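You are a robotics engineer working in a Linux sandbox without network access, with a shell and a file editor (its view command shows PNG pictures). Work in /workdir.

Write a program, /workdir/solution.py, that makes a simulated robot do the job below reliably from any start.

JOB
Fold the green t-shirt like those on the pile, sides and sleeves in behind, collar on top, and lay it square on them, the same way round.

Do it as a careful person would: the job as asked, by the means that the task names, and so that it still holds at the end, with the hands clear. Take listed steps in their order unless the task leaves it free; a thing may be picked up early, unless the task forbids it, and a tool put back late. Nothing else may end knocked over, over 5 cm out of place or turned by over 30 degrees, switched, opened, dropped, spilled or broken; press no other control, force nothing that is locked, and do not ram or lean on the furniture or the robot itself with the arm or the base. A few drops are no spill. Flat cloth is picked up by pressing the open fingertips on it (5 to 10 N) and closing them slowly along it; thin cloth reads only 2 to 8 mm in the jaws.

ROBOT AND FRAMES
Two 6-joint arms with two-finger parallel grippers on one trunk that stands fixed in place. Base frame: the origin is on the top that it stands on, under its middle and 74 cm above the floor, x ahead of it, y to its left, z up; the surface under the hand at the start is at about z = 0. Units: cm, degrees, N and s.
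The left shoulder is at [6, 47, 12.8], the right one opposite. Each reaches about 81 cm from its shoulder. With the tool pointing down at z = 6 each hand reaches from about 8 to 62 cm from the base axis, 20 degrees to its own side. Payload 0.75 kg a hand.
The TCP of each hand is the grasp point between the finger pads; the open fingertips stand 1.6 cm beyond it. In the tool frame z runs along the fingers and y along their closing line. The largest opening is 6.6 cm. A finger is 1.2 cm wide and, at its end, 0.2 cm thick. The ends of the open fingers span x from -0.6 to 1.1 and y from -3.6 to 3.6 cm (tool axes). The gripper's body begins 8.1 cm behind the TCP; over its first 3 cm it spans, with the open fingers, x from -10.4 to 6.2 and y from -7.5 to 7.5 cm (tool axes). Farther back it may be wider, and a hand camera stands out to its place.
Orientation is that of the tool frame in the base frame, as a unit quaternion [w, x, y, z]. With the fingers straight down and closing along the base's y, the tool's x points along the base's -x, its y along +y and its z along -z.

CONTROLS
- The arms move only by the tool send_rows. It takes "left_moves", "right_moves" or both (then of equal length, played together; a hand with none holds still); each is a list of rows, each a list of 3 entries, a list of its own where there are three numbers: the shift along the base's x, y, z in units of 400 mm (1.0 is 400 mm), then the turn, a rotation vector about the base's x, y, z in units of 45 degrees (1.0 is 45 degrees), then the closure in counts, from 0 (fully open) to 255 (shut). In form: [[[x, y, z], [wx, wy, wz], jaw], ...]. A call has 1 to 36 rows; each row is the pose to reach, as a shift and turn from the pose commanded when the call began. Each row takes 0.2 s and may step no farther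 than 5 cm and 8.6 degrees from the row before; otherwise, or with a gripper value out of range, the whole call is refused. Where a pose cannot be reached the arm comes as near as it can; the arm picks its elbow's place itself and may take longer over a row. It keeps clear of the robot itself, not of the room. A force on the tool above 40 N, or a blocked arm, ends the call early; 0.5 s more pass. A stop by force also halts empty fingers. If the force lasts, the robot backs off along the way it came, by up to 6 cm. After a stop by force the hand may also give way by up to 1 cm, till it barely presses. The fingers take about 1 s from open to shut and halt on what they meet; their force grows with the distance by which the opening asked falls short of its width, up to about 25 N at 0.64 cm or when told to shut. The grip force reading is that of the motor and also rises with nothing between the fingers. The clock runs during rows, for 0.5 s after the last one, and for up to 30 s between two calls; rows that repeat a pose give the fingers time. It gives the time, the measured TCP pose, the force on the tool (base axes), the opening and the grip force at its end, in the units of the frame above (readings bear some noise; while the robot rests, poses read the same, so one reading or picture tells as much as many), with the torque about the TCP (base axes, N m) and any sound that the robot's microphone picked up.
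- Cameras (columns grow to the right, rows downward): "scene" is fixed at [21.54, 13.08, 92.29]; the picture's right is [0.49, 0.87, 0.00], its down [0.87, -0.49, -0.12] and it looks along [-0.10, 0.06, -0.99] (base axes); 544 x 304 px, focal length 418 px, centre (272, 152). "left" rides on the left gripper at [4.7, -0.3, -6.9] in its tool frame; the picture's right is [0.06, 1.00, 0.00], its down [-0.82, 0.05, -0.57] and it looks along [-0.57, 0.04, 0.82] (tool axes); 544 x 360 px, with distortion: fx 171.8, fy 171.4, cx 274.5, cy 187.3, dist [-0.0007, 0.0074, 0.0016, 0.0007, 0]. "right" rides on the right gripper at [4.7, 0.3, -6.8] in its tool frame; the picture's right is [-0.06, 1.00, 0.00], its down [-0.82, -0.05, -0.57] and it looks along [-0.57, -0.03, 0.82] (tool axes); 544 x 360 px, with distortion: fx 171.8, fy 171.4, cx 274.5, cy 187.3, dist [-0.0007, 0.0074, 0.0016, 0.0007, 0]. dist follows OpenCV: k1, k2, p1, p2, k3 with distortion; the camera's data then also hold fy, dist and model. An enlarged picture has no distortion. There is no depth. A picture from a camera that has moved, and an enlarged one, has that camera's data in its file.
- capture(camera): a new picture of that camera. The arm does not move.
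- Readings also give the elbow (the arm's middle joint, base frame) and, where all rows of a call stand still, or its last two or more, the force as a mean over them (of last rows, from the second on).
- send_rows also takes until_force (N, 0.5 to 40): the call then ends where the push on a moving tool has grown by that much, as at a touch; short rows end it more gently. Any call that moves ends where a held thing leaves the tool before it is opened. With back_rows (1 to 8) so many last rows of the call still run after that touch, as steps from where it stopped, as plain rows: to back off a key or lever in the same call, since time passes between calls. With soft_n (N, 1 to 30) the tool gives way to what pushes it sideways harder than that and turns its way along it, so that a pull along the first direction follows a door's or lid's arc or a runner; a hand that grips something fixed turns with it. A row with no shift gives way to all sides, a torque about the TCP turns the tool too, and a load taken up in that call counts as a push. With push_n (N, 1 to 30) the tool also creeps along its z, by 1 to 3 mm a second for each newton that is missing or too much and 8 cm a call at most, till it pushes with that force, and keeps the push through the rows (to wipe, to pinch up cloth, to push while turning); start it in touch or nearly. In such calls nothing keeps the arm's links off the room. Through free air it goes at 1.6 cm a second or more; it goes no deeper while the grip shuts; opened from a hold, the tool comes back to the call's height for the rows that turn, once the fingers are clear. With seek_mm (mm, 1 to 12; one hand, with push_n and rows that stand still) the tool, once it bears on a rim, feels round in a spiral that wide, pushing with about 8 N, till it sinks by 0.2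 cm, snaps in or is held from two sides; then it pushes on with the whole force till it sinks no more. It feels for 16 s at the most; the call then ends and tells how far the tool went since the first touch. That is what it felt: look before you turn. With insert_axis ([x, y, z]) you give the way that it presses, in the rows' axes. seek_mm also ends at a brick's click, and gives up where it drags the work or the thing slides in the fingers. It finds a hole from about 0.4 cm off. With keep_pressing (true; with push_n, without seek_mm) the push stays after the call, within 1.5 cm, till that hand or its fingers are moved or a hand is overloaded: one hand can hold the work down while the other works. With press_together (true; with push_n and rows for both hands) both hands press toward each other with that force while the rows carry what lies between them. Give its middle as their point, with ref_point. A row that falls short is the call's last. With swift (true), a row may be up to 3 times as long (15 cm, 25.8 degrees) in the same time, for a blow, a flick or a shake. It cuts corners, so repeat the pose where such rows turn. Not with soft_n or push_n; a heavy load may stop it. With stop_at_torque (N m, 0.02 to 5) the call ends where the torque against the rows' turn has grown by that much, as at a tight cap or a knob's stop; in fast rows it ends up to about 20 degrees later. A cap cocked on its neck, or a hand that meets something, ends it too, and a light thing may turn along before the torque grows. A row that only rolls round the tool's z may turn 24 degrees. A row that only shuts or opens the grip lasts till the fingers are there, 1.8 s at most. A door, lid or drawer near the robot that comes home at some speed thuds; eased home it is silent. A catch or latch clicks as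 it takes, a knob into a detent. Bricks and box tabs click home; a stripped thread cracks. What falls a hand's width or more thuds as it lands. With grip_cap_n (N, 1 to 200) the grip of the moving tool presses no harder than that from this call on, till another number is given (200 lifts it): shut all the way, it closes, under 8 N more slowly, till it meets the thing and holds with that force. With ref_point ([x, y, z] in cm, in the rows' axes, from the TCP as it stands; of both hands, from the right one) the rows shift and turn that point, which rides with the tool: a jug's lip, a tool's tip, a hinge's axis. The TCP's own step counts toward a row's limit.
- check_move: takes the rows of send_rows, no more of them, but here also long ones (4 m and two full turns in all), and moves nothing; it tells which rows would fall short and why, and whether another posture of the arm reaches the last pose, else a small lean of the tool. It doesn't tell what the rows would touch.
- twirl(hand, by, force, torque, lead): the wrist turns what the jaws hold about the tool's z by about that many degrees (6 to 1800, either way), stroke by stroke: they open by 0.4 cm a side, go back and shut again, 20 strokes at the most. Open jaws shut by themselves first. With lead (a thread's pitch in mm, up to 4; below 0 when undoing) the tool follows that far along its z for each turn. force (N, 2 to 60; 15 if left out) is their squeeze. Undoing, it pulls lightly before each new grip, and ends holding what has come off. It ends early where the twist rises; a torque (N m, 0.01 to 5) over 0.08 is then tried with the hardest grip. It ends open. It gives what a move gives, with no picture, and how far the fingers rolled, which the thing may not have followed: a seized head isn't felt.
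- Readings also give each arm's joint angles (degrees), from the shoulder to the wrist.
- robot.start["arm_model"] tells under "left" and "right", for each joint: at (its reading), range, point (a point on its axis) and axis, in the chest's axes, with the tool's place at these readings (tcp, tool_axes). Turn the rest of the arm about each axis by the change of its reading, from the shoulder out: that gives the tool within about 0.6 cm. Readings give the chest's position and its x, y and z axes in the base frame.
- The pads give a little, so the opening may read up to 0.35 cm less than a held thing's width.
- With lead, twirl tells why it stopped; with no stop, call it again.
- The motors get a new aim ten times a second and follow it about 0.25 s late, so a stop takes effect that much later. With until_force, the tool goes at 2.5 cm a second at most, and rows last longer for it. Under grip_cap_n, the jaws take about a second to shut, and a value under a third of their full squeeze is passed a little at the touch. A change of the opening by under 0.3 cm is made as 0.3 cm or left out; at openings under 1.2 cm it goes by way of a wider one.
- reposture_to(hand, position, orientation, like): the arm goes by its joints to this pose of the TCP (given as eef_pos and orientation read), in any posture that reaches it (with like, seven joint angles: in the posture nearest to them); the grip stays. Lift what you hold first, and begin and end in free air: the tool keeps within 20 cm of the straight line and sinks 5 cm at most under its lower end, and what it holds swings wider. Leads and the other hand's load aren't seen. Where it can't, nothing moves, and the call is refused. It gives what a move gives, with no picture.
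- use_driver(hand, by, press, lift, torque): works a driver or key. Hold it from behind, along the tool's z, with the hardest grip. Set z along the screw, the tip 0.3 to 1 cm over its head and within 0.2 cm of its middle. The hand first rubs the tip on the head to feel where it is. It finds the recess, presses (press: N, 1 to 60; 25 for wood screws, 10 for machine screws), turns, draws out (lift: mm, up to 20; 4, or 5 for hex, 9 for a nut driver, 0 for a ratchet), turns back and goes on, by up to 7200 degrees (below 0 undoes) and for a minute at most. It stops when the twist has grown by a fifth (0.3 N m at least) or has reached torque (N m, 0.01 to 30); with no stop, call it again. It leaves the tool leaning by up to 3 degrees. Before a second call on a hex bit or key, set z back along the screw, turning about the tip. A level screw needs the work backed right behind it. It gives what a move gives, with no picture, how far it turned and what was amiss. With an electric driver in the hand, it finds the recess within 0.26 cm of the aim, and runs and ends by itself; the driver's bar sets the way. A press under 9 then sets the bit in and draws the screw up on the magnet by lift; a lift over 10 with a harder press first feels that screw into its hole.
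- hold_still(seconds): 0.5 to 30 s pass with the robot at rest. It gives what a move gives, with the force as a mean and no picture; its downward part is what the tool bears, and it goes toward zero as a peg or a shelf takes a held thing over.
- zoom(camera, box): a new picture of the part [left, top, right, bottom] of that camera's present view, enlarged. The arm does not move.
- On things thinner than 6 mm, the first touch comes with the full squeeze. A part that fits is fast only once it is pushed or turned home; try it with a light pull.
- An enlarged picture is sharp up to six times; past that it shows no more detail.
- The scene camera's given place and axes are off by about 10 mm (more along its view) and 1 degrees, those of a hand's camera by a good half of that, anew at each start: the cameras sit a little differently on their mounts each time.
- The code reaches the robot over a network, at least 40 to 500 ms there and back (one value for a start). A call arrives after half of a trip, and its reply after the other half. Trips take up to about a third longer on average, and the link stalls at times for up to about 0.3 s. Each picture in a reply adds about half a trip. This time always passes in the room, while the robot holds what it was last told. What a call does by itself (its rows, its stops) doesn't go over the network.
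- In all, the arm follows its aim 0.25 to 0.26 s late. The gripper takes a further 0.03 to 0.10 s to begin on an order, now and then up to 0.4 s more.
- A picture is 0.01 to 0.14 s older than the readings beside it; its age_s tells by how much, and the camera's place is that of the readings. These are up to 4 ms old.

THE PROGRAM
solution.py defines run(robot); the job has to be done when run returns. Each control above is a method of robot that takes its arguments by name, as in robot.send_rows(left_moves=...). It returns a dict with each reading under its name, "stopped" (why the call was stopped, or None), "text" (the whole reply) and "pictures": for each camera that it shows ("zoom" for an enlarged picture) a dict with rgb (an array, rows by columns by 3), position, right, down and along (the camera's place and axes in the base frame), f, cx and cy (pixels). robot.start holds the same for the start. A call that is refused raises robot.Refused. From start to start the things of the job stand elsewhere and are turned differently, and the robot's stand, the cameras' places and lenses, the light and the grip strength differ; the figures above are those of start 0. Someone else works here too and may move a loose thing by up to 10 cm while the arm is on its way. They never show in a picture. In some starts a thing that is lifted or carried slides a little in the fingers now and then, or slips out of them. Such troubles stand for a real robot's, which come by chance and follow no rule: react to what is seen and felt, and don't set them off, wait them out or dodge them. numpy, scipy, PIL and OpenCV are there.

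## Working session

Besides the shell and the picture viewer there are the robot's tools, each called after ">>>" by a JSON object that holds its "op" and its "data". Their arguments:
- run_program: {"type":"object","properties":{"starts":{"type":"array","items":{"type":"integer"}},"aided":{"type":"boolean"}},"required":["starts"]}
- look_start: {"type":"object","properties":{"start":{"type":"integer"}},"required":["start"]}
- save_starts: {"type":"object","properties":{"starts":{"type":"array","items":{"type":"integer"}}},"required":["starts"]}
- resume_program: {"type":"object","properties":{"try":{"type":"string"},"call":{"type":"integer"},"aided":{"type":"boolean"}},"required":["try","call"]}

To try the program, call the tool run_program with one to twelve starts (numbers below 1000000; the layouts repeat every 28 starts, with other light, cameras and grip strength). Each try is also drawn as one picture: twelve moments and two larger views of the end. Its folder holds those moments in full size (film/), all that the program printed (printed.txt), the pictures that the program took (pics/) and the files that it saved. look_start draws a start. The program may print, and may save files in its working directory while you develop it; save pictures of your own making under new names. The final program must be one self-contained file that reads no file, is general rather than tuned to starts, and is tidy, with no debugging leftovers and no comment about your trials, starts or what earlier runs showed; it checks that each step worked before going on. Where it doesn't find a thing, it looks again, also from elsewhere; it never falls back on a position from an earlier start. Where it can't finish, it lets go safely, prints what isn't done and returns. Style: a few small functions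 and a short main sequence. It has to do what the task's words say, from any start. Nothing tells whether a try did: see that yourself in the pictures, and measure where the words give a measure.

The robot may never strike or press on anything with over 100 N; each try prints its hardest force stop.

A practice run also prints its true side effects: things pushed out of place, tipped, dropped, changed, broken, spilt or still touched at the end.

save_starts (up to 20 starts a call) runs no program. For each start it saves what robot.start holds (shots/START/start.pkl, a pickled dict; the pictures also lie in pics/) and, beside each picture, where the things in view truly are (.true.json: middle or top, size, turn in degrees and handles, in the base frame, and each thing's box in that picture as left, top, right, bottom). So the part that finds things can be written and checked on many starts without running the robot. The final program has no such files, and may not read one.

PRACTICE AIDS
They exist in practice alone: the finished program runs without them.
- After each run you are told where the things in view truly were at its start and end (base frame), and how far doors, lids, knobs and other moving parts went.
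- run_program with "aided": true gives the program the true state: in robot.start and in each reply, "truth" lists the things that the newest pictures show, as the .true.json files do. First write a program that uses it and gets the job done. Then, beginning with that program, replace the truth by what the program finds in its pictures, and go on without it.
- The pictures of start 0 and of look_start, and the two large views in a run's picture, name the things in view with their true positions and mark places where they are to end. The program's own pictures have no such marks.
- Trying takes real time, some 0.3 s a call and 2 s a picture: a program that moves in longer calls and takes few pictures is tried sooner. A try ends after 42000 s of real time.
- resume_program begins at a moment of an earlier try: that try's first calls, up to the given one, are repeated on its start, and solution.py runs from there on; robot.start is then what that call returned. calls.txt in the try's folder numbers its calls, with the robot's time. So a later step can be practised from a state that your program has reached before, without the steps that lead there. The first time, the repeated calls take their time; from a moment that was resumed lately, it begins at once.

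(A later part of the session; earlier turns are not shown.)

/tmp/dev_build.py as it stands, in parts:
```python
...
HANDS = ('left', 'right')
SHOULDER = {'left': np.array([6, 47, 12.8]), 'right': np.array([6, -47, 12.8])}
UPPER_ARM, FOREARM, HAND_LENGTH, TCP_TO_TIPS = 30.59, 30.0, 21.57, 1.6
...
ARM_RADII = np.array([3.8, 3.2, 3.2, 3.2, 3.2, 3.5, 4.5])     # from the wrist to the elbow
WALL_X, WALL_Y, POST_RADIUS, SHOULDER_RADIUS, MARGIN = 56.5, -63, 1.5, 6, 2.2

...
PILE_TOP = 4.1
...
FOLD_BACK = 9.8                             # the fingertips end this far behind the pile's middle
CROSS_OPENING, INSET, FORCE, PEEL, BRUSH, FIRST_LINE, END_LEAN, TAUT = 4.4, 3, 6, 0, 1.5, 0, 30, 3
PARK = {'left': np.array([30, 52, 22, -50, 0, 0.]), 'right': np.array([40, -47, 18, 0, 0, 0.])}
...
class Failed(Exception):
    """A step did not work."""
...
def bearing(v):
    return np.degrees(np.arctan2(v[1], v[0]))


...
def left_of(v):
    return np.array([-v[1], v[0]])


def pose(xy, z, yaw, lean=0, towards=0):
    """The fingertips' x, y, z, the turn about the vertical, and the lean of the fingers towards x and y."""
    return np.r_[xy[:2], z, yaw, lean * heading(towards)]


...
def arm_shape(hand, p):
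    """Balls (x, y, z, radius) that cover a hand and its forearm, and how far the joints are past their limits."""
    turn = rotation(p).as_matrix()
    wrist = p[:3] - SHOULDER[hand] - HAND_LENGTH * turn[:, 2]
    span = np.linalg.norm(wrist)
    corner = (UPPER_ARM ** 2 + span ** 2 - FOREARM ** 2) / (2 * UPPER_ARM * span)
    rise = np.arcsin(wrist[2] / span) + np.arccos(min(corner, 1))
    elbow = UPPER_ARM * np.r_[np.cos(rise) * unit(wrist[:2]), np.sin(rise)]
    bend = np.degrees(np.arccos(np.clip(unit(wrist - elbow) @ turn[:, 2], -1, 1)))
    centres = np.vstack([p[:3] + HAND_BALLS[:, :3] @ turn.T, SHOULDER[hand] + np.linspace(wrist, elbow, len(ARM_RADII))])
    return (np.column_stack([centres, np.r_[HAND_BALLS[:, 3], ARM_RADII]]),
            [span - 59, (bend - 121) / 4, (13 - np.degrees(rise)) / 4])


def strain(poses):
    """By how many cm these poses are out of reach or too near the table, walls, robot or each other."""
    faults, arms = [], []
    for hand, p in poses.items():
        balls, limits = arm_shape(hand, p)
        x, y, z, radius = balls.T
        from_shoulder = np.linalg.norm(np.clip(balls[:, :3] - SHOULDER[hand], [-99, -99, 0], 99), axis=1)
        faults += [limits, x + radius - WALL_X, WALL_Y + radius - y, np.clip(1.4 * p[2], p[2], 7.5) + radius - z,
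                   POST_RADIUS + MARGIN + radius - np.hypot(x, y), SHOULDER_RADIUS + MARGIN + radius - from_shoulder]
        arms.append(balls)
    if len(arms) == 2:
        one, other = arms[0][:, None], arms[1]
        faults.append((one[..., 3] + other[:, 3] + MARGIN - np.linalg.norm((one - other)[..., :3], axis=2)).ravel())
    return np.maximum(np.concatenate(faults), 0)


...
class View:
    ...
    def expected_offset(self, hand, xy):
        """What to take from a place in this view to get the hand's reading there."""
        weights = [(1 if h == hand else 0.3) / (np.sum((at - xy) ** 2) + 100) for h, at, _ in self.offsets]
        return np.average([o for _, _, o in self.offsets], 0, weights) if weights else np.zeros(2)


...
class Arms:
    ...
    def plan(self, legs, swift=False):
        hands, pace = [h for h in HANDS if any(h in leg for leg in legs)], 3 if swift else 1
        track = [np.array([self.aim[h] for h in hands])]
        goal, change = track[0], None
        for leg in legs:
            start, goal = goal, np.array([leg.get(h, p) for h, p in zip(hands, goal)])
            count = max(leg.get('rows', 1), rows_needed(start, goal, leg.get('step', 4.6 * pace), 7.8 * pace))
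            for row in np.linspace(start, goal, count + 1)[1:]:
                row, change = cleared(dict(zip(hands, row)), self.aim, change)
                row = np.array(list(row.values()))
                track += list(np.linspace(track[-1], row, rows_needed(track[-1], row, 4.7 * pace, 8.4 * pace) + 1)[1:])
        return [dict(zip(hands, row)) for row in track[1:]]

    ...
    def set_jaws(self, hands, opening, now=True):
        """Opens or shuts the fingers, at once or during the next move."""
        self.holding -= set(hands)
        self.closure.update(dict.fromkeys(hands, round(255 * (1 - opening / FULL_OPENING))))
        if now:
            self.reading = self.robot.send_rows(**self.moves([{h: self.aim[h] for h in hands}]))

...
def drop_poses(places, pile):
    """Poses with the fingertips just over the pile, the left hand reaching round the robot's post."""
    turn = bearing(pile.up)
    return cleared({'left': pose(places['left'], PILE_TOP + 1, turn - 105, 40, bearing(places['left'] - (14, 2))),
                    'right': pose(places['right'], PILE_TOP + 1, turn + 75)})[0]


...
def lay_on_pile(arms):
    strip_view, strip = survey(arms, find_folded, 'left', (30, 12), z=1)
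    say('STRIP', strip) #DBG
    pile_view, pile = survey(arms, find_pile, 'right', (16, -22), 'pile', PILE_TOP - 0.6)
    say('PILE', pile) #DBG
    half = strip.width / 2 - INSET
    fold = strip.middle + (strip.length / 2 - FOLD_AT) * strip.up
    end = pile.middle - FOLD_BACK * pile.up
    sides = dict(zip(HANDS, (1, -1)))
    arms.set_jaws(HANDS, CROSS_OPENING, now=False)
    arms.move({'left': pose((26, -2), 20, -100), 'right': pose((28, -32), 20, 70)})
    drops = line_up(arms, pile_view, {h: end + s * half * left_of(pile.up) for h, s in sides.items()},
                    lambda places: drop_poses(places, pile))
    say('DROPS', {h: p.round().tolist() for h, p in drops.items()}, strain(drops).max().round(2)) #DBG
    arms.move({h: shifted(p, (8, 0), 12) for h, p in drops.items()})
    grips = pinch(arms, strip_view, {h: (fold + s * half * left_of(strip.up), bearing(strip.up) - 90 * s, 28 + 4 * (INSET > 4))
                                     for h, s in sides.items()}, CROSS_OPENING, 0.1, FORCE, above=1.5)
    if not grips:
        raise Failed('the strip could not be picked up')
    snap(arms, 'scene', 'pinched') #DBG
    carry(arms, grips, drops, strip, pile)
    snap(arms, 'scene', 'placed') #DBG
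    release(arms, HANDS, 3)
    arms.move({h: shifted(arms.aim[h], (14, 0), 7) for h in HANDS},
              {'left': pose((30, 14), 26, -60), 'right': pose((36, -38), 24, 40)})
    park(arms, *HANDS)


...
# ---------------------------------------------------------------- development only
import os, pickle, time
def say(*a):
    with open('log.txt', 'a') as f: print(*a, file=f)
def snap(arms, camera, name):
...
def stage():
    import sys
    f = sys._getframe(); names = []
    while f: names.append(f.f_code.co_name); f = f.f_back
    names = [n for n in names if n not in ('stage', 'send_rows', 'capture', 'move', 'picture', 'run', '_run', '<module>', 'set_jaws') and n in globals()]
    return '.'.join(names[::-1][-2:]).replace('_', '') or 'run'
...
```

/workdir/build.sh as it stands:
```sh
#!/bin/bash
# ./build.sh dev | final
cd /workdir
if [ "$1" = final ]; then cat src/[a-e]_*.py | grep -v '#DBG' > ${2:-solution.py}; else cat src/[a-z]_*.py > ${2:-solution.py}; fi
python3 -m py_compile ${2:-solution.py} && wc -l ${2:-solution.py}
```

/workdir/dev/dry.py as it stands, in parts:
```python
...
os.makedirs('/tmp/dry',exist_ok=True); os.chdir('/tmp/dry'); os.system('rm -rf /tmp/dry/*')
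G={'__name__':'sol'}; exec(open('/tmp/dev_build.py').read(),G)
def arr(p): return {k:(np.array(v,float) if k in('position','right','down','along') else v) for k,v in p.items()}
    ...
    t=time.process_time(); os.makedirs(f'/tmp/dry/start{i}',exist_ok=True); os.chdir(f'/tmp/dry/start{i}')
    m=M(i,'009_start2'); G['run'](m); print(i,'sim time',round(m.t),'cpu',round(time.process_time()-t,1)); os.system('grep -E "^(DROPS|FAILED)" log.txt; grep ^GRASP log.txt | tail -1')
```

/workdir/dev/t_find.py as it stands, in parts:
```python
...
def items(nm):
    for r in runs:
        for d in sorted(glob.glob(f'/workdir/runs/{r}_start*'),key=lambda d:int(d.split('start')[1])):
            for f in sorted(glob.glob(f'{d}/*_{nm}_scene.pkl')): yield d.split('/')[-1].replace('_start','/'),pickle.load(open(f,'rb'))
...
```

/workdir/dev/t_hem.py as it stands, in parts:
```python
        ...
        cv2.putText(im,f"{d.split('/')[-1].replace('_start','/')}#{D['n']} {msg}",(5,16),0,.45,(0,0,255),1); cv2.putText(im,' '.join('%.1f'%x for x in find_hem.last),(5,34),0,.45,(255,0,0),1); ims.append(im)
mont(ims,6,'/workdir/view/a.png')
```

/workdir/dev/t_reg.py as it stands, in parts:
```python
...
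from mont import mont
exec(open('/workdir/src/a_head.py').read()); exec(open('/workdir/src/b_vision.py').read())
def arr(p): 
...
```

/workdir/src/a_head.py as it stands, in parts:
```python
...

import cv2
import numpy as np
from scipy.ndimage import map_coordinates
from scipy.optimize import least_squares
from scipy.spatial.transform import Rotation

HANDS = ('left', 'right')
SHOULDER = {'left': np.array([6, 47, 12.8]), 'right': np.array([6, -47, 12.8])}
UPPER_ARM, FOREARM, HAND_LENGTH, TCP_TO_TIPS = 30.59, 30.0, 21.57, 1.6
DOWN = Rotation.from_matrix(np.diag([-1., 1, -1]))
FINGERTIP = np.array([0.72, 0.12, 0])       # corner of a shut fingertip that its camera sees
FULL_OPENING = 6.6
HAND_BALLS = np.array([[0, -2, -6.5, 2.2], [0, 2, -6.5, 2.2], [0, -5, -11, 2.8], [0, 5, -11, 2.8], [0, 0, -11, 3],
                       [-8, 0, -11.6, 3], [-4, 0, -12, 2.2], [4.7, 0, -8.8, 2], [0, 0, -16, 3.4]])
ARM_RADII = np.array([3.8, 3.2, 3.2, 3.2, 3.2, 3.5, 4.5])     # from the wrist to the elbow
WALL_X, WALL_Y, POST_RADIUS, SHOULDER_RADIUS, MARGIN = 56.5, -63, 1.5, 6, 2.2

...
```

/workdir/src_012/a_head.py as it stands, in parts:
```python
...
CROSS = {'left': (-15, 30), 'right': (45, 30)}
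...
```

```bash
cd /workdir && cat > dev/fitbase.py <<'EOF'
import json,re,collections,sys,numpy as np
G={'__name__':'sol'}; exec(open('/tmp/dev_build.py').read(),G)
P=json.load(open('/workdir/runs/014_start25/probe.json'))+json.load(open('/workdir/runs/014_start1/probe.json'))
X=[];Y=[]
for p in P:
    m=re.search(r'fall short: row (\d+)',p['text']); first=int(m[1])-1 if m else 99
    for k,r in enumerate(p['rows']):
        if k<=first: X.append(r); Y.append(k==first)
X=np.array(X);Y=np.array(Y); print(len(X),Y.sum())
S=G['SHOULDER']['right']
r=np.hypot(*(X[:,:2]-S[:2]).T)
import matplotlib; matplotlib.use('Agg'); import matplotlib.pyplot as plt
fig,ax=plt.subplots(1,3,figsize=(15,5))
j=np.random.default_rng(0).uniform(-.3,.3,len(X))
ax[0].scatter(r[~Y],X[~Y,2]+j[~Y],s=4,c='g'); ax[0].scatter(r[Y],X[Y,2]+j[Y],s=10,c='r'); ax[0].set_xlim(9,22)
st=np.array([G['strain']({'right':x}).max() for x in X])
ax[1].scatter(st[~Y],X[~Y,2]+j[~Y],s=4,c='g'); ax[1].scatter(st[Y],X[Y,2]+j[Y],s=10,c='r')
low=X[:,2]<=5
ax[2].scatter(*X[low&~Y,:2].T,s=6,c='g'); ax[2].scatter(*X[Y,:2].T,s=10,c='r'); ax[2].axis('equal')
plt.savefig('/workdir/view/a.png',dpi=80)
EOF
python3 dev/fitbase.py
```

```text
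2647 175Traceback (most recent call last):
  File "/workdir/dev/fitbase.py", line 12, in <module>
    import matplotlib; matplotlib.use('Agg'); import matplotlib.pyplot as plt
    ^^^^^^^^^^^^^^^^^
ModuleNotFoundError: No module named 'matplotlib'
```

```bash
cd /workdir && python3 - <<'EOF'
s=open('dev/fitbase.py').read()
s=s[:s.index('import matplotlib')]+'''
import cv2
j=np.random.default_rng(0).uniform(-.3,.3,len(X))
def plot(a,b,xl,yl,m=None):
    im=np.full((450,450,3),255,np.uint8)
    for v in range(int(xl[0]),int(xl[1])+1):
        u=int((v-xl[0])/(xl[1]-xl[0])*449); cv2.line(im,(u,0),(u,449),(230,230,230)); 
        if v%2==0: cv2.putText(im,str(v),(u,445),0,.35,(0,0,0))
    for v in range(int(yl[0]),int(yl[1])+1,2):
        u=449-int((v-yl[0])/(yl[1]-yl[0])*449); cv2.line(im,(0,u),(449,u),(230,230,230)); cv2.putText(im,str(v),(0,u),0,.35,(0,0,0))
    for k in np.argsort(Y):
        if m is None or m[k]: cv2.circle(im,(int((a[k]-xl[0])/(xl[1]-xl[0])*449),449-int((b[k]-yl[0])/(yl[1]-yl[0])*449)),2,(0,0,255) if Y[k] else (0,160,0),-1)
    return im
st=np.array([G['strain']({'right':x}).max() for x in X])
cv2.imwrite('/workdir/view/a.png',np.hstack([plot(r,X[:,2]+j,(9,22),(0,22)),plot(st,X[:,2]+j,(-1,8),(0,22)),plot(X[:,0],X[:,1],(-12,24),(-52,-16),Y|(X[:,2]==3))]))
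'''
open('dev/fitbase.py','w').write(s)
EOF
python3 dev/fitbase.py
```

```text
2647 175
```

View /workdir/view/a.png

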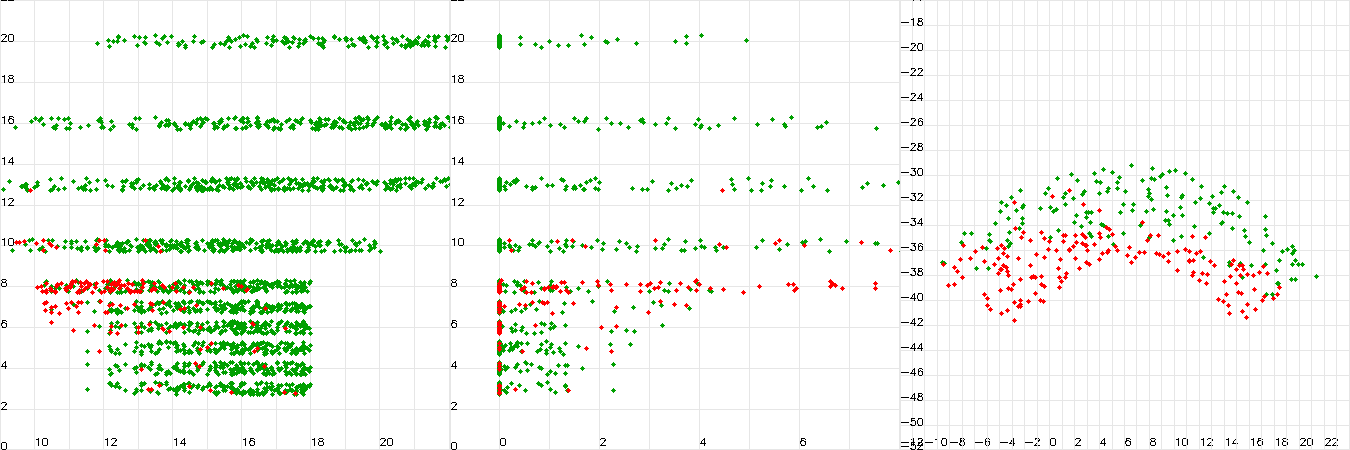

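```bash
cd /workdir && cat > dev/fitbase2.py <<'EOF'
exec(open('/workdir/dev/fitbase.py').read().split('import cv2')[0])
from scipy.optimize import minimize
M=G['rotation'](X).as_matrix()
B=np.vstack([[0,0,-0.8,0.8],[0,0,-3.3,1.4],G['HAND_BALLS']])
def gaps(par,B=B):
    Rb,Hb,Rs,Hs=par[:4]
    C=X[:,None,:3]+np.einsum('nij,bj->nbi',M,B[:,:3]); rr=np.hypot(C[...,0]-S[0],C[...,1]-S[1])
    base=np.hypot(np.maximum(rr-Rb,0),np.maximum(C[...,2]-Hb,0))-B[:,3]
    sh=np.hypot(rr,np.maximum(C[...,2]-Hs,0))-Rs-B[:,3]
    return 2.2-np.stack([base,sh],-1)
def loss(par):
    g=gaps(par).max((1,2)); return np.mean(np.logaddexp(0,np.where(Y,-g,g)/0.3)*np.where(Y,3,1))
for x0 in ([9,6,6,12.8],[8,7,4,14]):
    o=minimize(loss,x0,method='Nelder-Mead'); g=gaps(o.x); gm=g.max((1,2)); print(o.x.round(2),round(o.fun,3),'missed',(Y&(gm<0)).sum(),'false',(~Y&(gm>0)).sum())
    print(collections.Counter(int(k) for k in g[Y].reshape(Y.sum(),-1).argmax(1)))
for k in np.nonzero(Y&(gm<-0.3))[0][:25]: 
    b,s=np.unravel_index(g[k].argmax(),g[k].shape); print(X[k].round(1),round(r[k],1),round(gm[k],1),b,s)
print()
for k in np.nonzero(~Y&(gm>0.5))[0][:15]: 
    b,s=np.unravel_index(g[k].argmax(),g[k].shape); print(X[k].round(1),round(r[k],1),round(gm[k],1),b,s)
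EOF
python3 dev/fitbase2.py
```

```text
2647 175
[10.3   7.36  4.87  9.91] 0.369 missed 54 false 164
Counter({0: 130, 4: 14, 19: 9, 9: 7, 18: 4, 5: 4, 2: 4, 6: 3})
[10.3   7.36  4.87  9.92] 0.369 missed 54 false 164
Counter({0: 130, 4: 14, 19: 9, 9: 7, 18: 4, 5: 4, 2: 4, 6: 3})
[  2.7 -32.4   5.   50.1 -11.8  -4.4] 15.0 -0.8 2 0
[ 14.7 -36.8   7.  111.1   3.  -26.8] 13.4 -0.4 0 0
[ -1.5 -35.2   8.   79.5  -4.6 -13.7] 14.0 -1.1 0 0
[ -3.9 -37.5   7.   55.    4.2 -23.1] 13.7 -0.7 0 0
[  1.6 -36.   10.   50.7 -39.1  -4.1] 11.9 -0.6 0 0
[ 17.9 -39.9   6.   66.6 -16.7 -21.3] 13.9 -0.9 0 0
[ -5.2 -39.5   8.   85.5 -15.4   0.7] 13.5 -0.3 0 0
[ 18.3 -39.5   7.  112.7 -11.8  -4.5] 14.3 -1.2 0 0
[ -0.  -35.3   8.   75.4   3.8 -11.7] 13.2 -0.3 0 0
[ -0.6 -34.6   8.   56.7  -2.9  -8.3] 14.1 -1.1 0 0
[ 18.5 -39.    5.   80.5 -24.8  17.8] 14.8 -1.6 1 0
[ -3.4 -36.5   8.   73.5  -7.9 -37.4] 14.1 -1.3 0 0
[ -7.6 -37.4   4.  112.7  -9.5  -1.4] 16.7 -1.1 2 0
[ -0.4 -35.1  10.   69.7 -35.7   3.5] 13.6 -1.5 0 0
[ 16.8 -37.7   7.  110.2   0.5  -6.9] 14.2 -1.0 0 0
[ 15.2 -37.2   8.   95.9  -0.9  -0. ] 13.4 -0.5 0 0
[ -2.1 -34.6   6.   78.1  -5.   -2.5] 14.8 -1.3 1 0
[ -7.4 -37.7   6.   58.7  -2.7  -1. ] 16.3 -2.0 2 0
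[ -6.  -36.1   8.   52.3 -34.5 -13.3] 16.2 -1.5 2 0
[ 17.1 -37.3   4.   97.8 -11.5 -14.2] 14.8 -1.5 3 0
[ -4.2 -35.8   5.   86.5  -0.8 -10.9] 15.1 -1.6 2 0
[ -2.7 -34.2   8.   58.4 -33.    6.6] 15.5 -0.4 4 1
[  1.4 -37.8  10.   56.5 -15.6  -2.1] 10.3 -0.4 0 0
[ -3.6 -35.9   7.   95.9 -13.6  -7. ] 14.7 -1.4 0 0
[ -0.7 -40.   10.   82.8 -25.1 -20.6] 9.7 -0.3 0 0

[ 15.8 -41.4   8.   60.2 -11.9   9.9] 11.3 1.2 0 0
[  2.9 -35.7  10.   92.2 -25.5  19.6] 11.7 1.9 9 1
[ 12.3 -37.9   8.   80.7 -13.4 -11.3] 11.1 1.3 0 0
[  7.9 -35.2   8.   77.1 -28.   15.3] 11.9 1.0 0 0
[  3.  -33.4   3.   65.2 -17.9 -10.3] 13.9 0.6 2 0
[  5.9 -34.7   7.   98.5  -0.2 -19.3] 12.3 0.7 0 0
[  5.9 -34.7   6.   98.5  -0.2 -19.3] 12.3 0.7 0 0
[  5.9 -34.7   5.   98.5  -0.2 -19.3] 12.3 0.7 0 0
[  5.9 -34.7   4.   98.5  -0.2 -19.3] 12.3 0.7 0 0
[  5.9 -34.7   3.   98.5  -0.2 -19.3] 12.3 0.7 0 0
[ 11.4 -34.9   6.   81.3 -31.9  23.7] 13.3 0.7 1 0
[ 11.4 -34.9   5.   81.3 -31.9  23.7] 13.3 1.2 9 0
[ 11.4 -34.9   4.   81.3 -31.9  23.7] 13.3 2.2 9 0
[  0.  -32.6   4.  102.3 -30.4   7.1] 15.6 1.1 9 0
[  0.  -32.6   3.  102.3 -30.4   7.1] 15.6 2.1 9 0
```

```bash
cd /workdir && python3 - <<'EOF'
s=open('dev/fitbase2.py').read()
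s=s.replace("Rb,Hb,Rs,Hs=par[:4]","Rb,Hb,Rs,Hs,Fx,Bx=par[:6]")
s=s.replace("base=np.hypot(np.maximum(rr-Rb,0),np.maximum(C[...,2]-Hb,0))-B[:,3]","base=np.linalg.norm(C-np.clip(C,[6-Bx,-47-Rb,-99],[6+Fx,-47+Rb,Hb]),axis=-1)-B[:,3]")
s=s.replace("([9,6,6,12.8],[8,7,4,14])","([9,6,6,12.8,9,9],[9,7,4,14,9,11])").replace("method='Nelder-Mead')","method='Nelder-Mead',options=dict(maxfev=1500))")
open('dev/fitbase2.py','w').write(s)
EOF
python3 dev/fitbase2.py
```

```text
2647 175
[ 8.8   7.51  4.49 10.41  7.17  8.39] 0.332 missed 49 false 140
Counter({0: 129, 19: 12, 4: 10, 9: 7, 2: 7, 6: 4, 5: 3, 8: 2, 18: 1})
[ 8.8   7.51  4.49 10.41  7.17  8.39] 0.332 missed 49 false 140
Counter({0: 129, 19: 12, 4: 10, 9: 7, 2: 7, 6: 4, 5: 3, 8: 2, 18: 1})
[  2.7 -32.4   5.   50.1 -11.8  -4.4] 15.0 -1.8 2 0
[ -1.5 -35.2   8.   79.5  -4.6 -13.7] 14.0 -0.4 0 0
[  1.6 -36.   10.   50.7 -39.1  -4.1] 11.9 -0.9 0 0
[ 17.9 -39.9   6.   66.6 -16.7 -21.3] 13.9 -2.0 0 0
[  1.1 -34.8   8.   73.6 -20.5  -7.9] 13.1 -0.7 0 0
[  7.5 -33.7   6.  108.7   0.4  -5.1] 13.3 -1.5 1 0
[ 18.3 -39.5   7.  112.7 -11.8  -4.5] 14.3 -2.3 0 0
[ -0.  -35.3   8.   75.4   3.8 -11.7] 13.2 -0.3 0 0
[  5.  -34.7   8.  112.1   0.6  -3.6] 12.3 -0.8 0 0
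[ -0.6 -34.6   8.   56.7  -2.9  -8.3] 14.1 -1.0 0 0
[  2.  -34.8   8.   65.8  -1.6   0.6] 12.8 -0.6 0 0
[ 18.5 -39.    5.   80.5 -24.8  17.8] 14.8 -2.6 0 0
[  2.9 -34.9   8.   67.   -1.6  -1.1] 12.5 -0.5 0 0
[  2.6 -34.7   8.   49.4  -2.8 -15. ] 12.7 -0.9 0 0
[  2.8 -34.9   8.   55.9 -27.5 -24.2] 12.5 -0.8 0 0
[ -0.4 -35.1  10.   69.7 -35.7   3.5] 13.6 -1.4 0 0
[ 16.8 -37.7   7.  110.2   0.5  -6.9] 14.2 -0.7 0 0
[ -2.1 -34.6   6.   78.1  -5.   -2.5] 14.8 -0.6 1 0
[ -7.4 -37.7   6.   58.7  -2.7  -1. ] 16.3 -1.4 2 0
[ -6.  -36.1   8.   52.3 -34.5 -13.3] 16.2 -0.9 1 0
[ 16.4 -39.2   6.  106.6 -31.1 -13. ] 13.0 -0.6 0 0
[ 17.1 -37.3   4.   97.8 -11.5 -14.2] 14.8 -0.7 3 0
[ -2.7 -34.2   8.   58.4 -33.    6.6] 15.5 -0.5 4 1
[ 16.5 -40.7   8.   90.2  -2.5 -30.1] 12.2 -0.5 0 0
[  4.8 -34.3   8.   58.7 -41.8   2.6] 12.7 -0.5 2 0

[ 14.9 -37.6   7.   92.3 -19.  -13.7] 13.0 0.8 0 0
[  2.9 -35.7  10.   92.2 -25.5  19.6] 11.7 1.9 9 1
[ 12.3 -37.9   8.   80.7 -13.4 -11.3] 11.1 1.7 0 0
[ -3.9 -37.5   8.   55.    4.2 -23.1] 13.7 0.7 0 0
[ -3.7 -36.3   7.  101.9 -15.2 -18. ] 14.5 0.5 0 0
[ -3.7 -36.3   6.  101.9 -15.2 -18. ] 14.5 0.6 0 0
[ -3.7 -36.3   5.  101.9 -15.2 -18. ] 14.5 0.6 1 0
[ -3.7 -36.3   4.  101.9 -15.2 -18. ] 14.5 0.6 1 0
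[ 11.4 -34.9   7.   81.3 -31.9  23.7] 13.3 0.7 1 0
[ 11.4 -34.9   6.   81.3 -31.9  23.7] 13.3 1.3 1 0
[ 11.4 -34.9   5.   81.3 -31.9  23.7] 13.3 1.5 1 0
[ 11.4 -34.9   4.   81.3 -31.9  23.7] 13.3 1.7 9 0
[  0.  -32.6   4.  102.3 -30.4   7.1] 15.6 1.2 9 0
[  0.  -32.6   3.  102.3 -30.4   7.1] 15.6 2.2 9 0
[ 10.3 -37.6   8.  104.9 -21.2 -20.5] 10.3 1.5 0 0
```

```bash
cd /workdir && python3 - <<'EOF'
s=open('dev/fitbase2.py').read()
s=s.replace("B=np.vstack([[0,0,-0.8,0.8],[0,0,-3.3,1.4],G['HAND_BALLS']])","B=np.vstack([[-.2,3.4,-0.6,0.6],[-.2,-3.4,-0.6,0.6],[0,4.2,-3.3,1.3],[0,-4.2,-3.3,1.3],[0,5,-6.5,1.8],[0,-5,-6.5,1.8],G['HAND_BALLS'][2:]])")
open('dev/fitbase2.py','w').write(s)
s=s.replace("base=np.linalg.norm(C-np.clip(C,[6-Bx,-47-Rb,-99],[6+Fx,-47+Rb,Hb]),axis=-1)-B[:,3]","base=np.hypot(np.maximum(rr-Rb,0),np.maximum(C[...,2]-Hb,0))-B[:,3]")
open('dev/fitbase3.py','w').write(s)
EOF
python3 dev/fitbase2.py | head -6; python3 dev/fitbase3.py
```

```text
2647 175
[ 8.6   6.94  1.6  13.11  5.66  6.02] 0.173 missed 40 false 99
Counter({2: 83, 0: 53, 6: 16, 23: 7, 4: 6, 10: 6, 22: 2, 11: 2})
[ 8.63  6.92  3.15 11.38  5.66  5.85] 0.172 missed 40 false 99
Counter({2: 79, 0: 54, 6: 16, 23: 7, 10: 6, 4: 5, 11: 3, 13: 2, 22: 2, 7: 1})
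[ -1.5 -35.2   8.   79.5  -4.6 -13.7] 14.0 -0.4 1 0
2647 175
[ 9.5   6.83  2.73 11.67 10.03 10.13] 0.15 missed 27 false 87
Counter({2: 80, 0: 51, 6: 18, 23: 7, 10: 5, 4: 5, 22: 4, 11: 3, 7: 1, 13: 1})
[ 9.5   6.8   4.02 10.2   9.91 12.15] 0.15 missed 27 false 87
Counter({2: 78, 0: 51, 6: 17, 23: 10, 4: 5, 22: 4, 10: 4, 7: 3, 11: 2, 13: 1})
[ -1.5 -35.2   8.   79.5  -4.6 -13.7] 14.0 -0.3 1 0
[ 17.9 -39.9   6.   66.6 -16.7 -21.3] 13.9 -0.5 0 0
[ -3.7 -36.3   3.  101.9 -15.2 -18. ] 14.5 -0.3 3 0
[ -1.  -36.3   8.  103.4   0.5  -7.9] 12.8 -0.5 1 0
[  5.  -34.7   8.  112.1   0.6  -3.6] 12.3 -0.3 0 0
[ 18.5 -39.    5.   80.5 -24.8  17.8] 14.8 -0.5 0 0
[ -7.6 -37.4   4.  112.7  -9.5  -1.4] 16.7 -1.4 5 0
[ -3.6 -35.9   7.   95.9 -13.6  -7. ] 14.7 -0.6 3 0
[  4.  -34.7   6.  113.   -6.4 -31.9] 12.5 -0.6 0 0
[  4.1 -35.    7.  101.4 -11.2  -0.5] 12.2 -0.7 0 0
[ 4.600e+00 -3.420e+01  7.000e+00  1.098e+02 -1.000e-01  0.000e+00] 12.9 -0.5 0 0
[ -7.  -38.1   3.   98.4 -10.9 -27.7] 15.7 -0.6 3 0
[ -4.4 -37.2   8.   96.3 -14.4  -9.3] 14.3 -0.4 1 0
[ -8.5 -37.2   3.  114.5  -0.2  -1.8] 17.6 -2.5 11 0
[ -2.3 -35.    8.   80.1  -8.5   4.1] 14.6 -0.5 1 0
[ 17.5 -37.9   4.   88.5 -29.9  10.1] 14.7 -0.3 2 0

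[  2.9 -35.7  10.   92.2 -25.5  19.6] 11.7 1.3 11 1
[  3.  -33.4   4.   65.2 -17.9 -10.3] 13.9 0.5 3 0
[  3.  -33.4   3.   65.2 -17.9 -10.3] 13.9 0.5 3 0
[ 11.4 -34.9   5.   81.3 -31.9  23.7] 13.3 0.6 11 0
[ 11.4 -34.9   4.   81.3 -31.9  23.7] 13.3 1.6 11 0
[  0.  -32.6   4.  102.3 -30.4   7.1] 15.6 0.5 11 0
[  0.  -32.6   3.  102.3 -30.4   7.1] 15.6 1.5 11 0
[  4.  -32.8   7.   62.4 -25.5  13. ] 14.3 0.7 3 0
[  7.4 -30.4   3.   61.5 -33.8  18.2] 16.7 0.9 11 0
[ 14.2 -39.5   7.   84.9 -26.4 -30.9] 11.1 0.9 0 0
[  1.6 -35.6  10.  106.  -38.6  12. ] 12.2 0.8 11 1
[  7.9 -31.1   3.   59.6 -30.2  23.1] 16.0 1.4 11 0
[  0.2 -31.7   6.  104.2 -31.7  23.5] 16.4 0.5 11 0
[  9.6 -33.6   3.   88.6 -17.3  11.8] 13.9 0.7 11 0
[  2.  -33.8   6.   71.9 -38.7 -14.8] 13.8 0.5 3 0
```

```bash
cd /workdir && python3 - <<'EOF'
s=open('src/a_head.py').read()
s=s.replace("WALL_X, WALL_Y, POST_RADIUS, SHOULDER_RADIUS, MARGIN = 56.5, -63, 1.5, 6, 2.2",
"WALL_X, WALL_Y, POST_RADIUS, MARGIN = 56.5, -62.5, 1.5, 2.2\nBASE_RADIUS, BASE_TOP, SHOULDER_RADIUS, SHOULDER_TOP = 9.5, 6.8, 4.8, 11")
s=s.replace("[span - 59, (bend - 121) / 4, (13 - np.degrees(rise)) / 4])","[span - 59, 13 - np.hypot(*wrist[:2]), (bend - 121) / 4, (13 - np.degrees(rise)) / 4])")
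s=s.replace("""        from_shoulder = np.linalg.norm(np.clip(balls[:, :3] - SHOULDER[hand], [-99, -99, 0], 99), axis=1)
        faults += [limits, x + radius - WALL_X, WALL_Y + radius - y, np.clip(1.4 * p[2], p[2], 7.5) + radius - z,
                   POST_RADIUS + MARGIN + radius - np.hypot(x, y), SHOULDER_RADIUS + MARGIN + radius - from_shoulder]
""","""        out = np.linalg.norm(balls[:, :2] - SHOULDER[hand][:2], axis=1)
        gaps = np.array([np.hypot(x, y) - POST_RADIUS, np.hypot(out, np.maximum(z - SHOULDER_TOP, 0)) - SHOULDER_RADIUS,
                         np.hypot(np.maximum(out - BASE_RADIUS, 0), np.maximum(z - BASE_TOP, 0))])
        faults += [limits, x + radius - WALL_X, WALL_Y + radius - y, np.clip(1.4 * p[2], p[2], 7.5) + radius - z,
                   MARGIN + radius - gaps.min(0)]
""")
open('src/a_head.py','w').write(s)
s=open('src/d_motion.py').read()
s=s.replace("""                row = np.array(list(row.values()))
""","""                STRAINS.append((strain({**self.aim, **row}).max(), stage(), row, change)) #DBG
                row = np.array(list(row.values()))
""")
open('src/d_motion.py','w').write(s)
s=open('src/z_dbg.py').read()
s=s.replace("import os, pickle, time\n","import os, pickle, time\nSTRAINS = []\n")
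open('src/z_dbg.py','w').write(s)
s=open('src/e_steps.py').read()
s=s.replace("'right': pose(places['right'], PILE_TOP + 1, turn + 75)})[0]","'right': pose(places['right'], PILE_TOP + 1, turn + 75, RIGHT_LEAN, turn + 190)})[0]")
s=s.replace("""    sides = dict(zip(HANDS, (1, -1)))
    arms.set_jaws(HANDS, CROSS""","""    middle = end - pile_view.expected_offset('right', end)
    room = next(r for r in np.arange(half, 0, -0.25)
                if np.linalg.norm(middle - r * left_of(pile.up) - SHOULDER['right'][:2]) > BASE_RADIUS + 5.5)
    sides = {'left': half, 'right': -room}
    arms.set_jaws(HANDS, CROSS""")
s=s.replace("end + s * half * left_of(pile.up)","end + s * left_of(pile.up)").replace("(fold + s * half * left_of(strip.up), bearing(strip.up) - 90 * s,","(fold + s * left_of(strip.up), bearing(strip.up) - 90 * np.sign(s),")
open('src/e_steps.py','w').write(s)
s=open('src/a_head.py').read()
s=s.replace("END_LEAN, TAUT = 4.4, 3, 6, 0, 1.5, 0, 30, 3","END_LEAN, TAUT, RIGHT_LEAN = 4.4, 3, 6, 0, 1.5, 0, 30, 3, 25")
open('src/a_head.py','w').write(s)
s=open('dev/dry.py').read()
s=s.replace("; os.system('grep -E \"^(DROPS|FAILED)\" log.txt; grep ^GRASP log.txt | tail -1')","""; sys.stdout.flush(); os.system('grep -E "^(DROPS|FAILED)" log.txt')
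    W={}
    for v,st,row,ch in G['STRAINS']:
        if v>W.get(st,[0.5])[0]: W[st]=(round(v,1),{h[0]:p.round().astype(int).tolist() for h,p in row.items()})
    for st in W: print('    ',st,*W[st])
    G['STRAINS'].clear()""")
open('dev/dry.py','w').write(s)
EOF
./build.sh dev /tmp/dev_build.py; python3 dev/dry.py 1,22,25,0,2,3,4,10,11,13,16,18,24 2>&1 | cut -c1-220 | sed 's/\.0\b//g'
```

```text
843 /tmp/dev_build.py
1 sim time 123 cpu 5.5
DROPS {'left': [-6, -21, 5, -101, -36, -27], 'right': [-2, -34, 5, 73, -36, -6]} 0.58
     foldsides 1 {'l': [49, 21, 26, -168, 11, -8], 'r': [7, 11, 26, 11, 1, 22]}
     layonpile.carry 0.6 {'l': [-6, -21, 5, -101, -36, -27], 'r': [-2, -34, 5, 72, -35, -6]}
22 sim time 123 cpu 5.8
DROPS {'left': [-6, -18, 5, -118, -37, -19], 'right': [-6, -31, 5, 64, -34, 7]} 0.15
     foldsides 1 {'l': [49, 21, 26, -168, 11, -8], 'r': [7, 11, 26, 11, 1, 22]}
25 sim time 125 cpu 5.6
DROPS {'left': [-8, -15, 5, -127, -42, -10], 'right': [-9, -31, 5, 65, -33, 10]} 0.41
     foldsides 1 {'l': [49, 21, 26, -168, 11, -8], 'r': [7, 11, 26, 11, 1, 22]}
0 sim time 123 cpu 4.8
DROPS {'left': [5, -12, 5, -120, -25, -29], 'right': [1, -27, 5, 60, -25, 2]} 0
     foldsides 1 {'l': [49, 21, 26, -168, 11, -8], 'r': [7, 11, 26, 11, 1, 22]}
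2 sim time 121 cpu 4.8
DROPS {'left': [2, -17, 5, -95, -20, -34], 'right': [4, -32, 5, 85, -25, -8]} 0
     foldsides 1 {'l': [49, 21, 26, -168, 11, -8], 'r': [7, 11, 26, 11, 1, 22]}
3 sim time 120 cpu 3.2
DROPS {'left': [5, -20, 5, -104, -13, -36], 'right': [5, -31, 5, 75, -25, -2]} 0
     foldsides 1 {'l': [49, 21, 26, -168, 11, -8], 'r': [7, 11, 26, 11, 1, 22]}
4 sim time 121 cpu 3
DROPS {'left': [4, -16, 5, -118, -18, -34], 'right': [1, -31, 5, 62, -25, 1]} 0
     foldsides 1 {'l': [49, 21, 26, -168, 11, -8], 'r': [7, 11, 26, 11, 1, 22]}
10 sim time 120 cpu 2.8
DROPS {'left': [11, 1, 5, -113, -31, -23], 'right': [10, -14, 5, 67, -33, -1]} 0
     foldsides 1.5 {'l': [51, 9, 34, -168, 30, -28], 'r': [9, 0, 34, 14, 0, 10]}
11 sim time 123 cpu 3.6
DROPS {'left': [11, -27, 5, -44, 3, -46], 'right': [22, -37, 5, 118, -23, -27]} 0.7
     foldsides 1 {'l': [49, 21, 26, -168, 11, -8], 'r': [7, 11, 26, 11, 1, 22]}
     layonpile.carry 0.7 {'l': [11, -27, 5, -42, 3, -46], 'r': [22, -37, 5, 118, -23, -26]}
13 sim time 120 cpu 3.2
DROPS {'left': [1, -16, 5, -96, -21, -34], 'right': [4, -30, 5, 84, -26, -8]} 0
     foldsides 1 {'l': [49, 21, 26, -168, 11, -8], 'r': [7, 11, 26, 11, 1, 22]}
16 sim time 120 cpu 3.3
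DROPS {'left': [4, -9, 5, -116, -32, -24], 'right': [2, -24, 5, 63, -29, 3]} 0.01
     foldsides 1 {'l': [49, 21, 26, -168, 11, -8], 'r': [7, 11, 26, 11, 1, 22]}
18 sim time 120 cpu 2.8
DROPS {'left': [2, -17, 5, -99, -21, -34], 'right': [3, -32, 5, 81, -25, -7]} 0
     foldsides 1 {'l': [49, 21, 26, -168, 11, -8], 'r': [7, 11, 26, 11, 1, 22]}
24 sim time 120 cpu 3.1
DROPS {'left': [6, -21, 5, -88, -9, -38], 'right': [10, -33, 5, 92, -26, -13]} 0
     foldsides 1 {'l': [49, 21, 26, -168, 11, -8], 'r': [7, 11, 26, 11, 1, 22]}
```

```bash
cd /workdir && python3 - <<'EOF'
s=open('src/d_motion.py').read()
s=s.replace("""                row = np.array(list(row.values()))
""","""                if strain({**self.aim, **row}).max() > 3:
                    raise Failed('there is no room for the arms')
                row = np.array(list(row.values()))
""")
open('src/d_motion.py','w').write(s)
EOF
./build.sh dev /tmp/dev_build.py; python3 dev/dry.py 1,10,14,27 2>&1 | cut -c1-220 | sed 's/\.0\b//g'; ./build.sh dev
```

```text
845 /tmp/dev_build.py
1 sim time 123 cpu 3.3
DROPS {'left': [-6, -21, 5, -101, -36, -27], 'right': [-2, -34, 5, 73, -36, -6]} 0.58
     foldsides 1 {'l': [49, 21, 26, -168, 11, -8], 'r': [7, 11, 26, 11, 1, 22]}
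     layonpile.carry 0.6 {'l': [-6, -21, 5, -101, -36, -27], 'r': [-2, -34, 5, 72, -35, -6]}
10 sim time 120 cpu 2.7
DROPS {'left': [11, 1, 5, -113, -31, -23], 'right': [10, -14, 5, 67, -33, -1]} 0
     foldsides 1.5 {'l': [51, 9, 34, -168, 30, -28], 'r': [9, 0, 34, 14, 0, 10]}
14 sim time 121 cpu 3.1
DROPS {'left': [14, -6, 5, -134, 2, -38], 'right': [8, -18, 5, 46, -24, 8]} 0
     foldsides 1 {'l': [49, 21, 26, -168, 12, -8], 'r': [7, 12, 26, 11, 1, 23]}
27 sim time 119 cpu 2.8
DROPS {'left': [8, -9, 5, -84, -16, -37], 'right': [14, -24, 5, 96, -23, -13]} 0
     foldsides 0.6 {'l': [50, 21, 27, -168, 13, -8], 'r': [8, 12, 27, 12, 1, 26]}
845 solution.py
```

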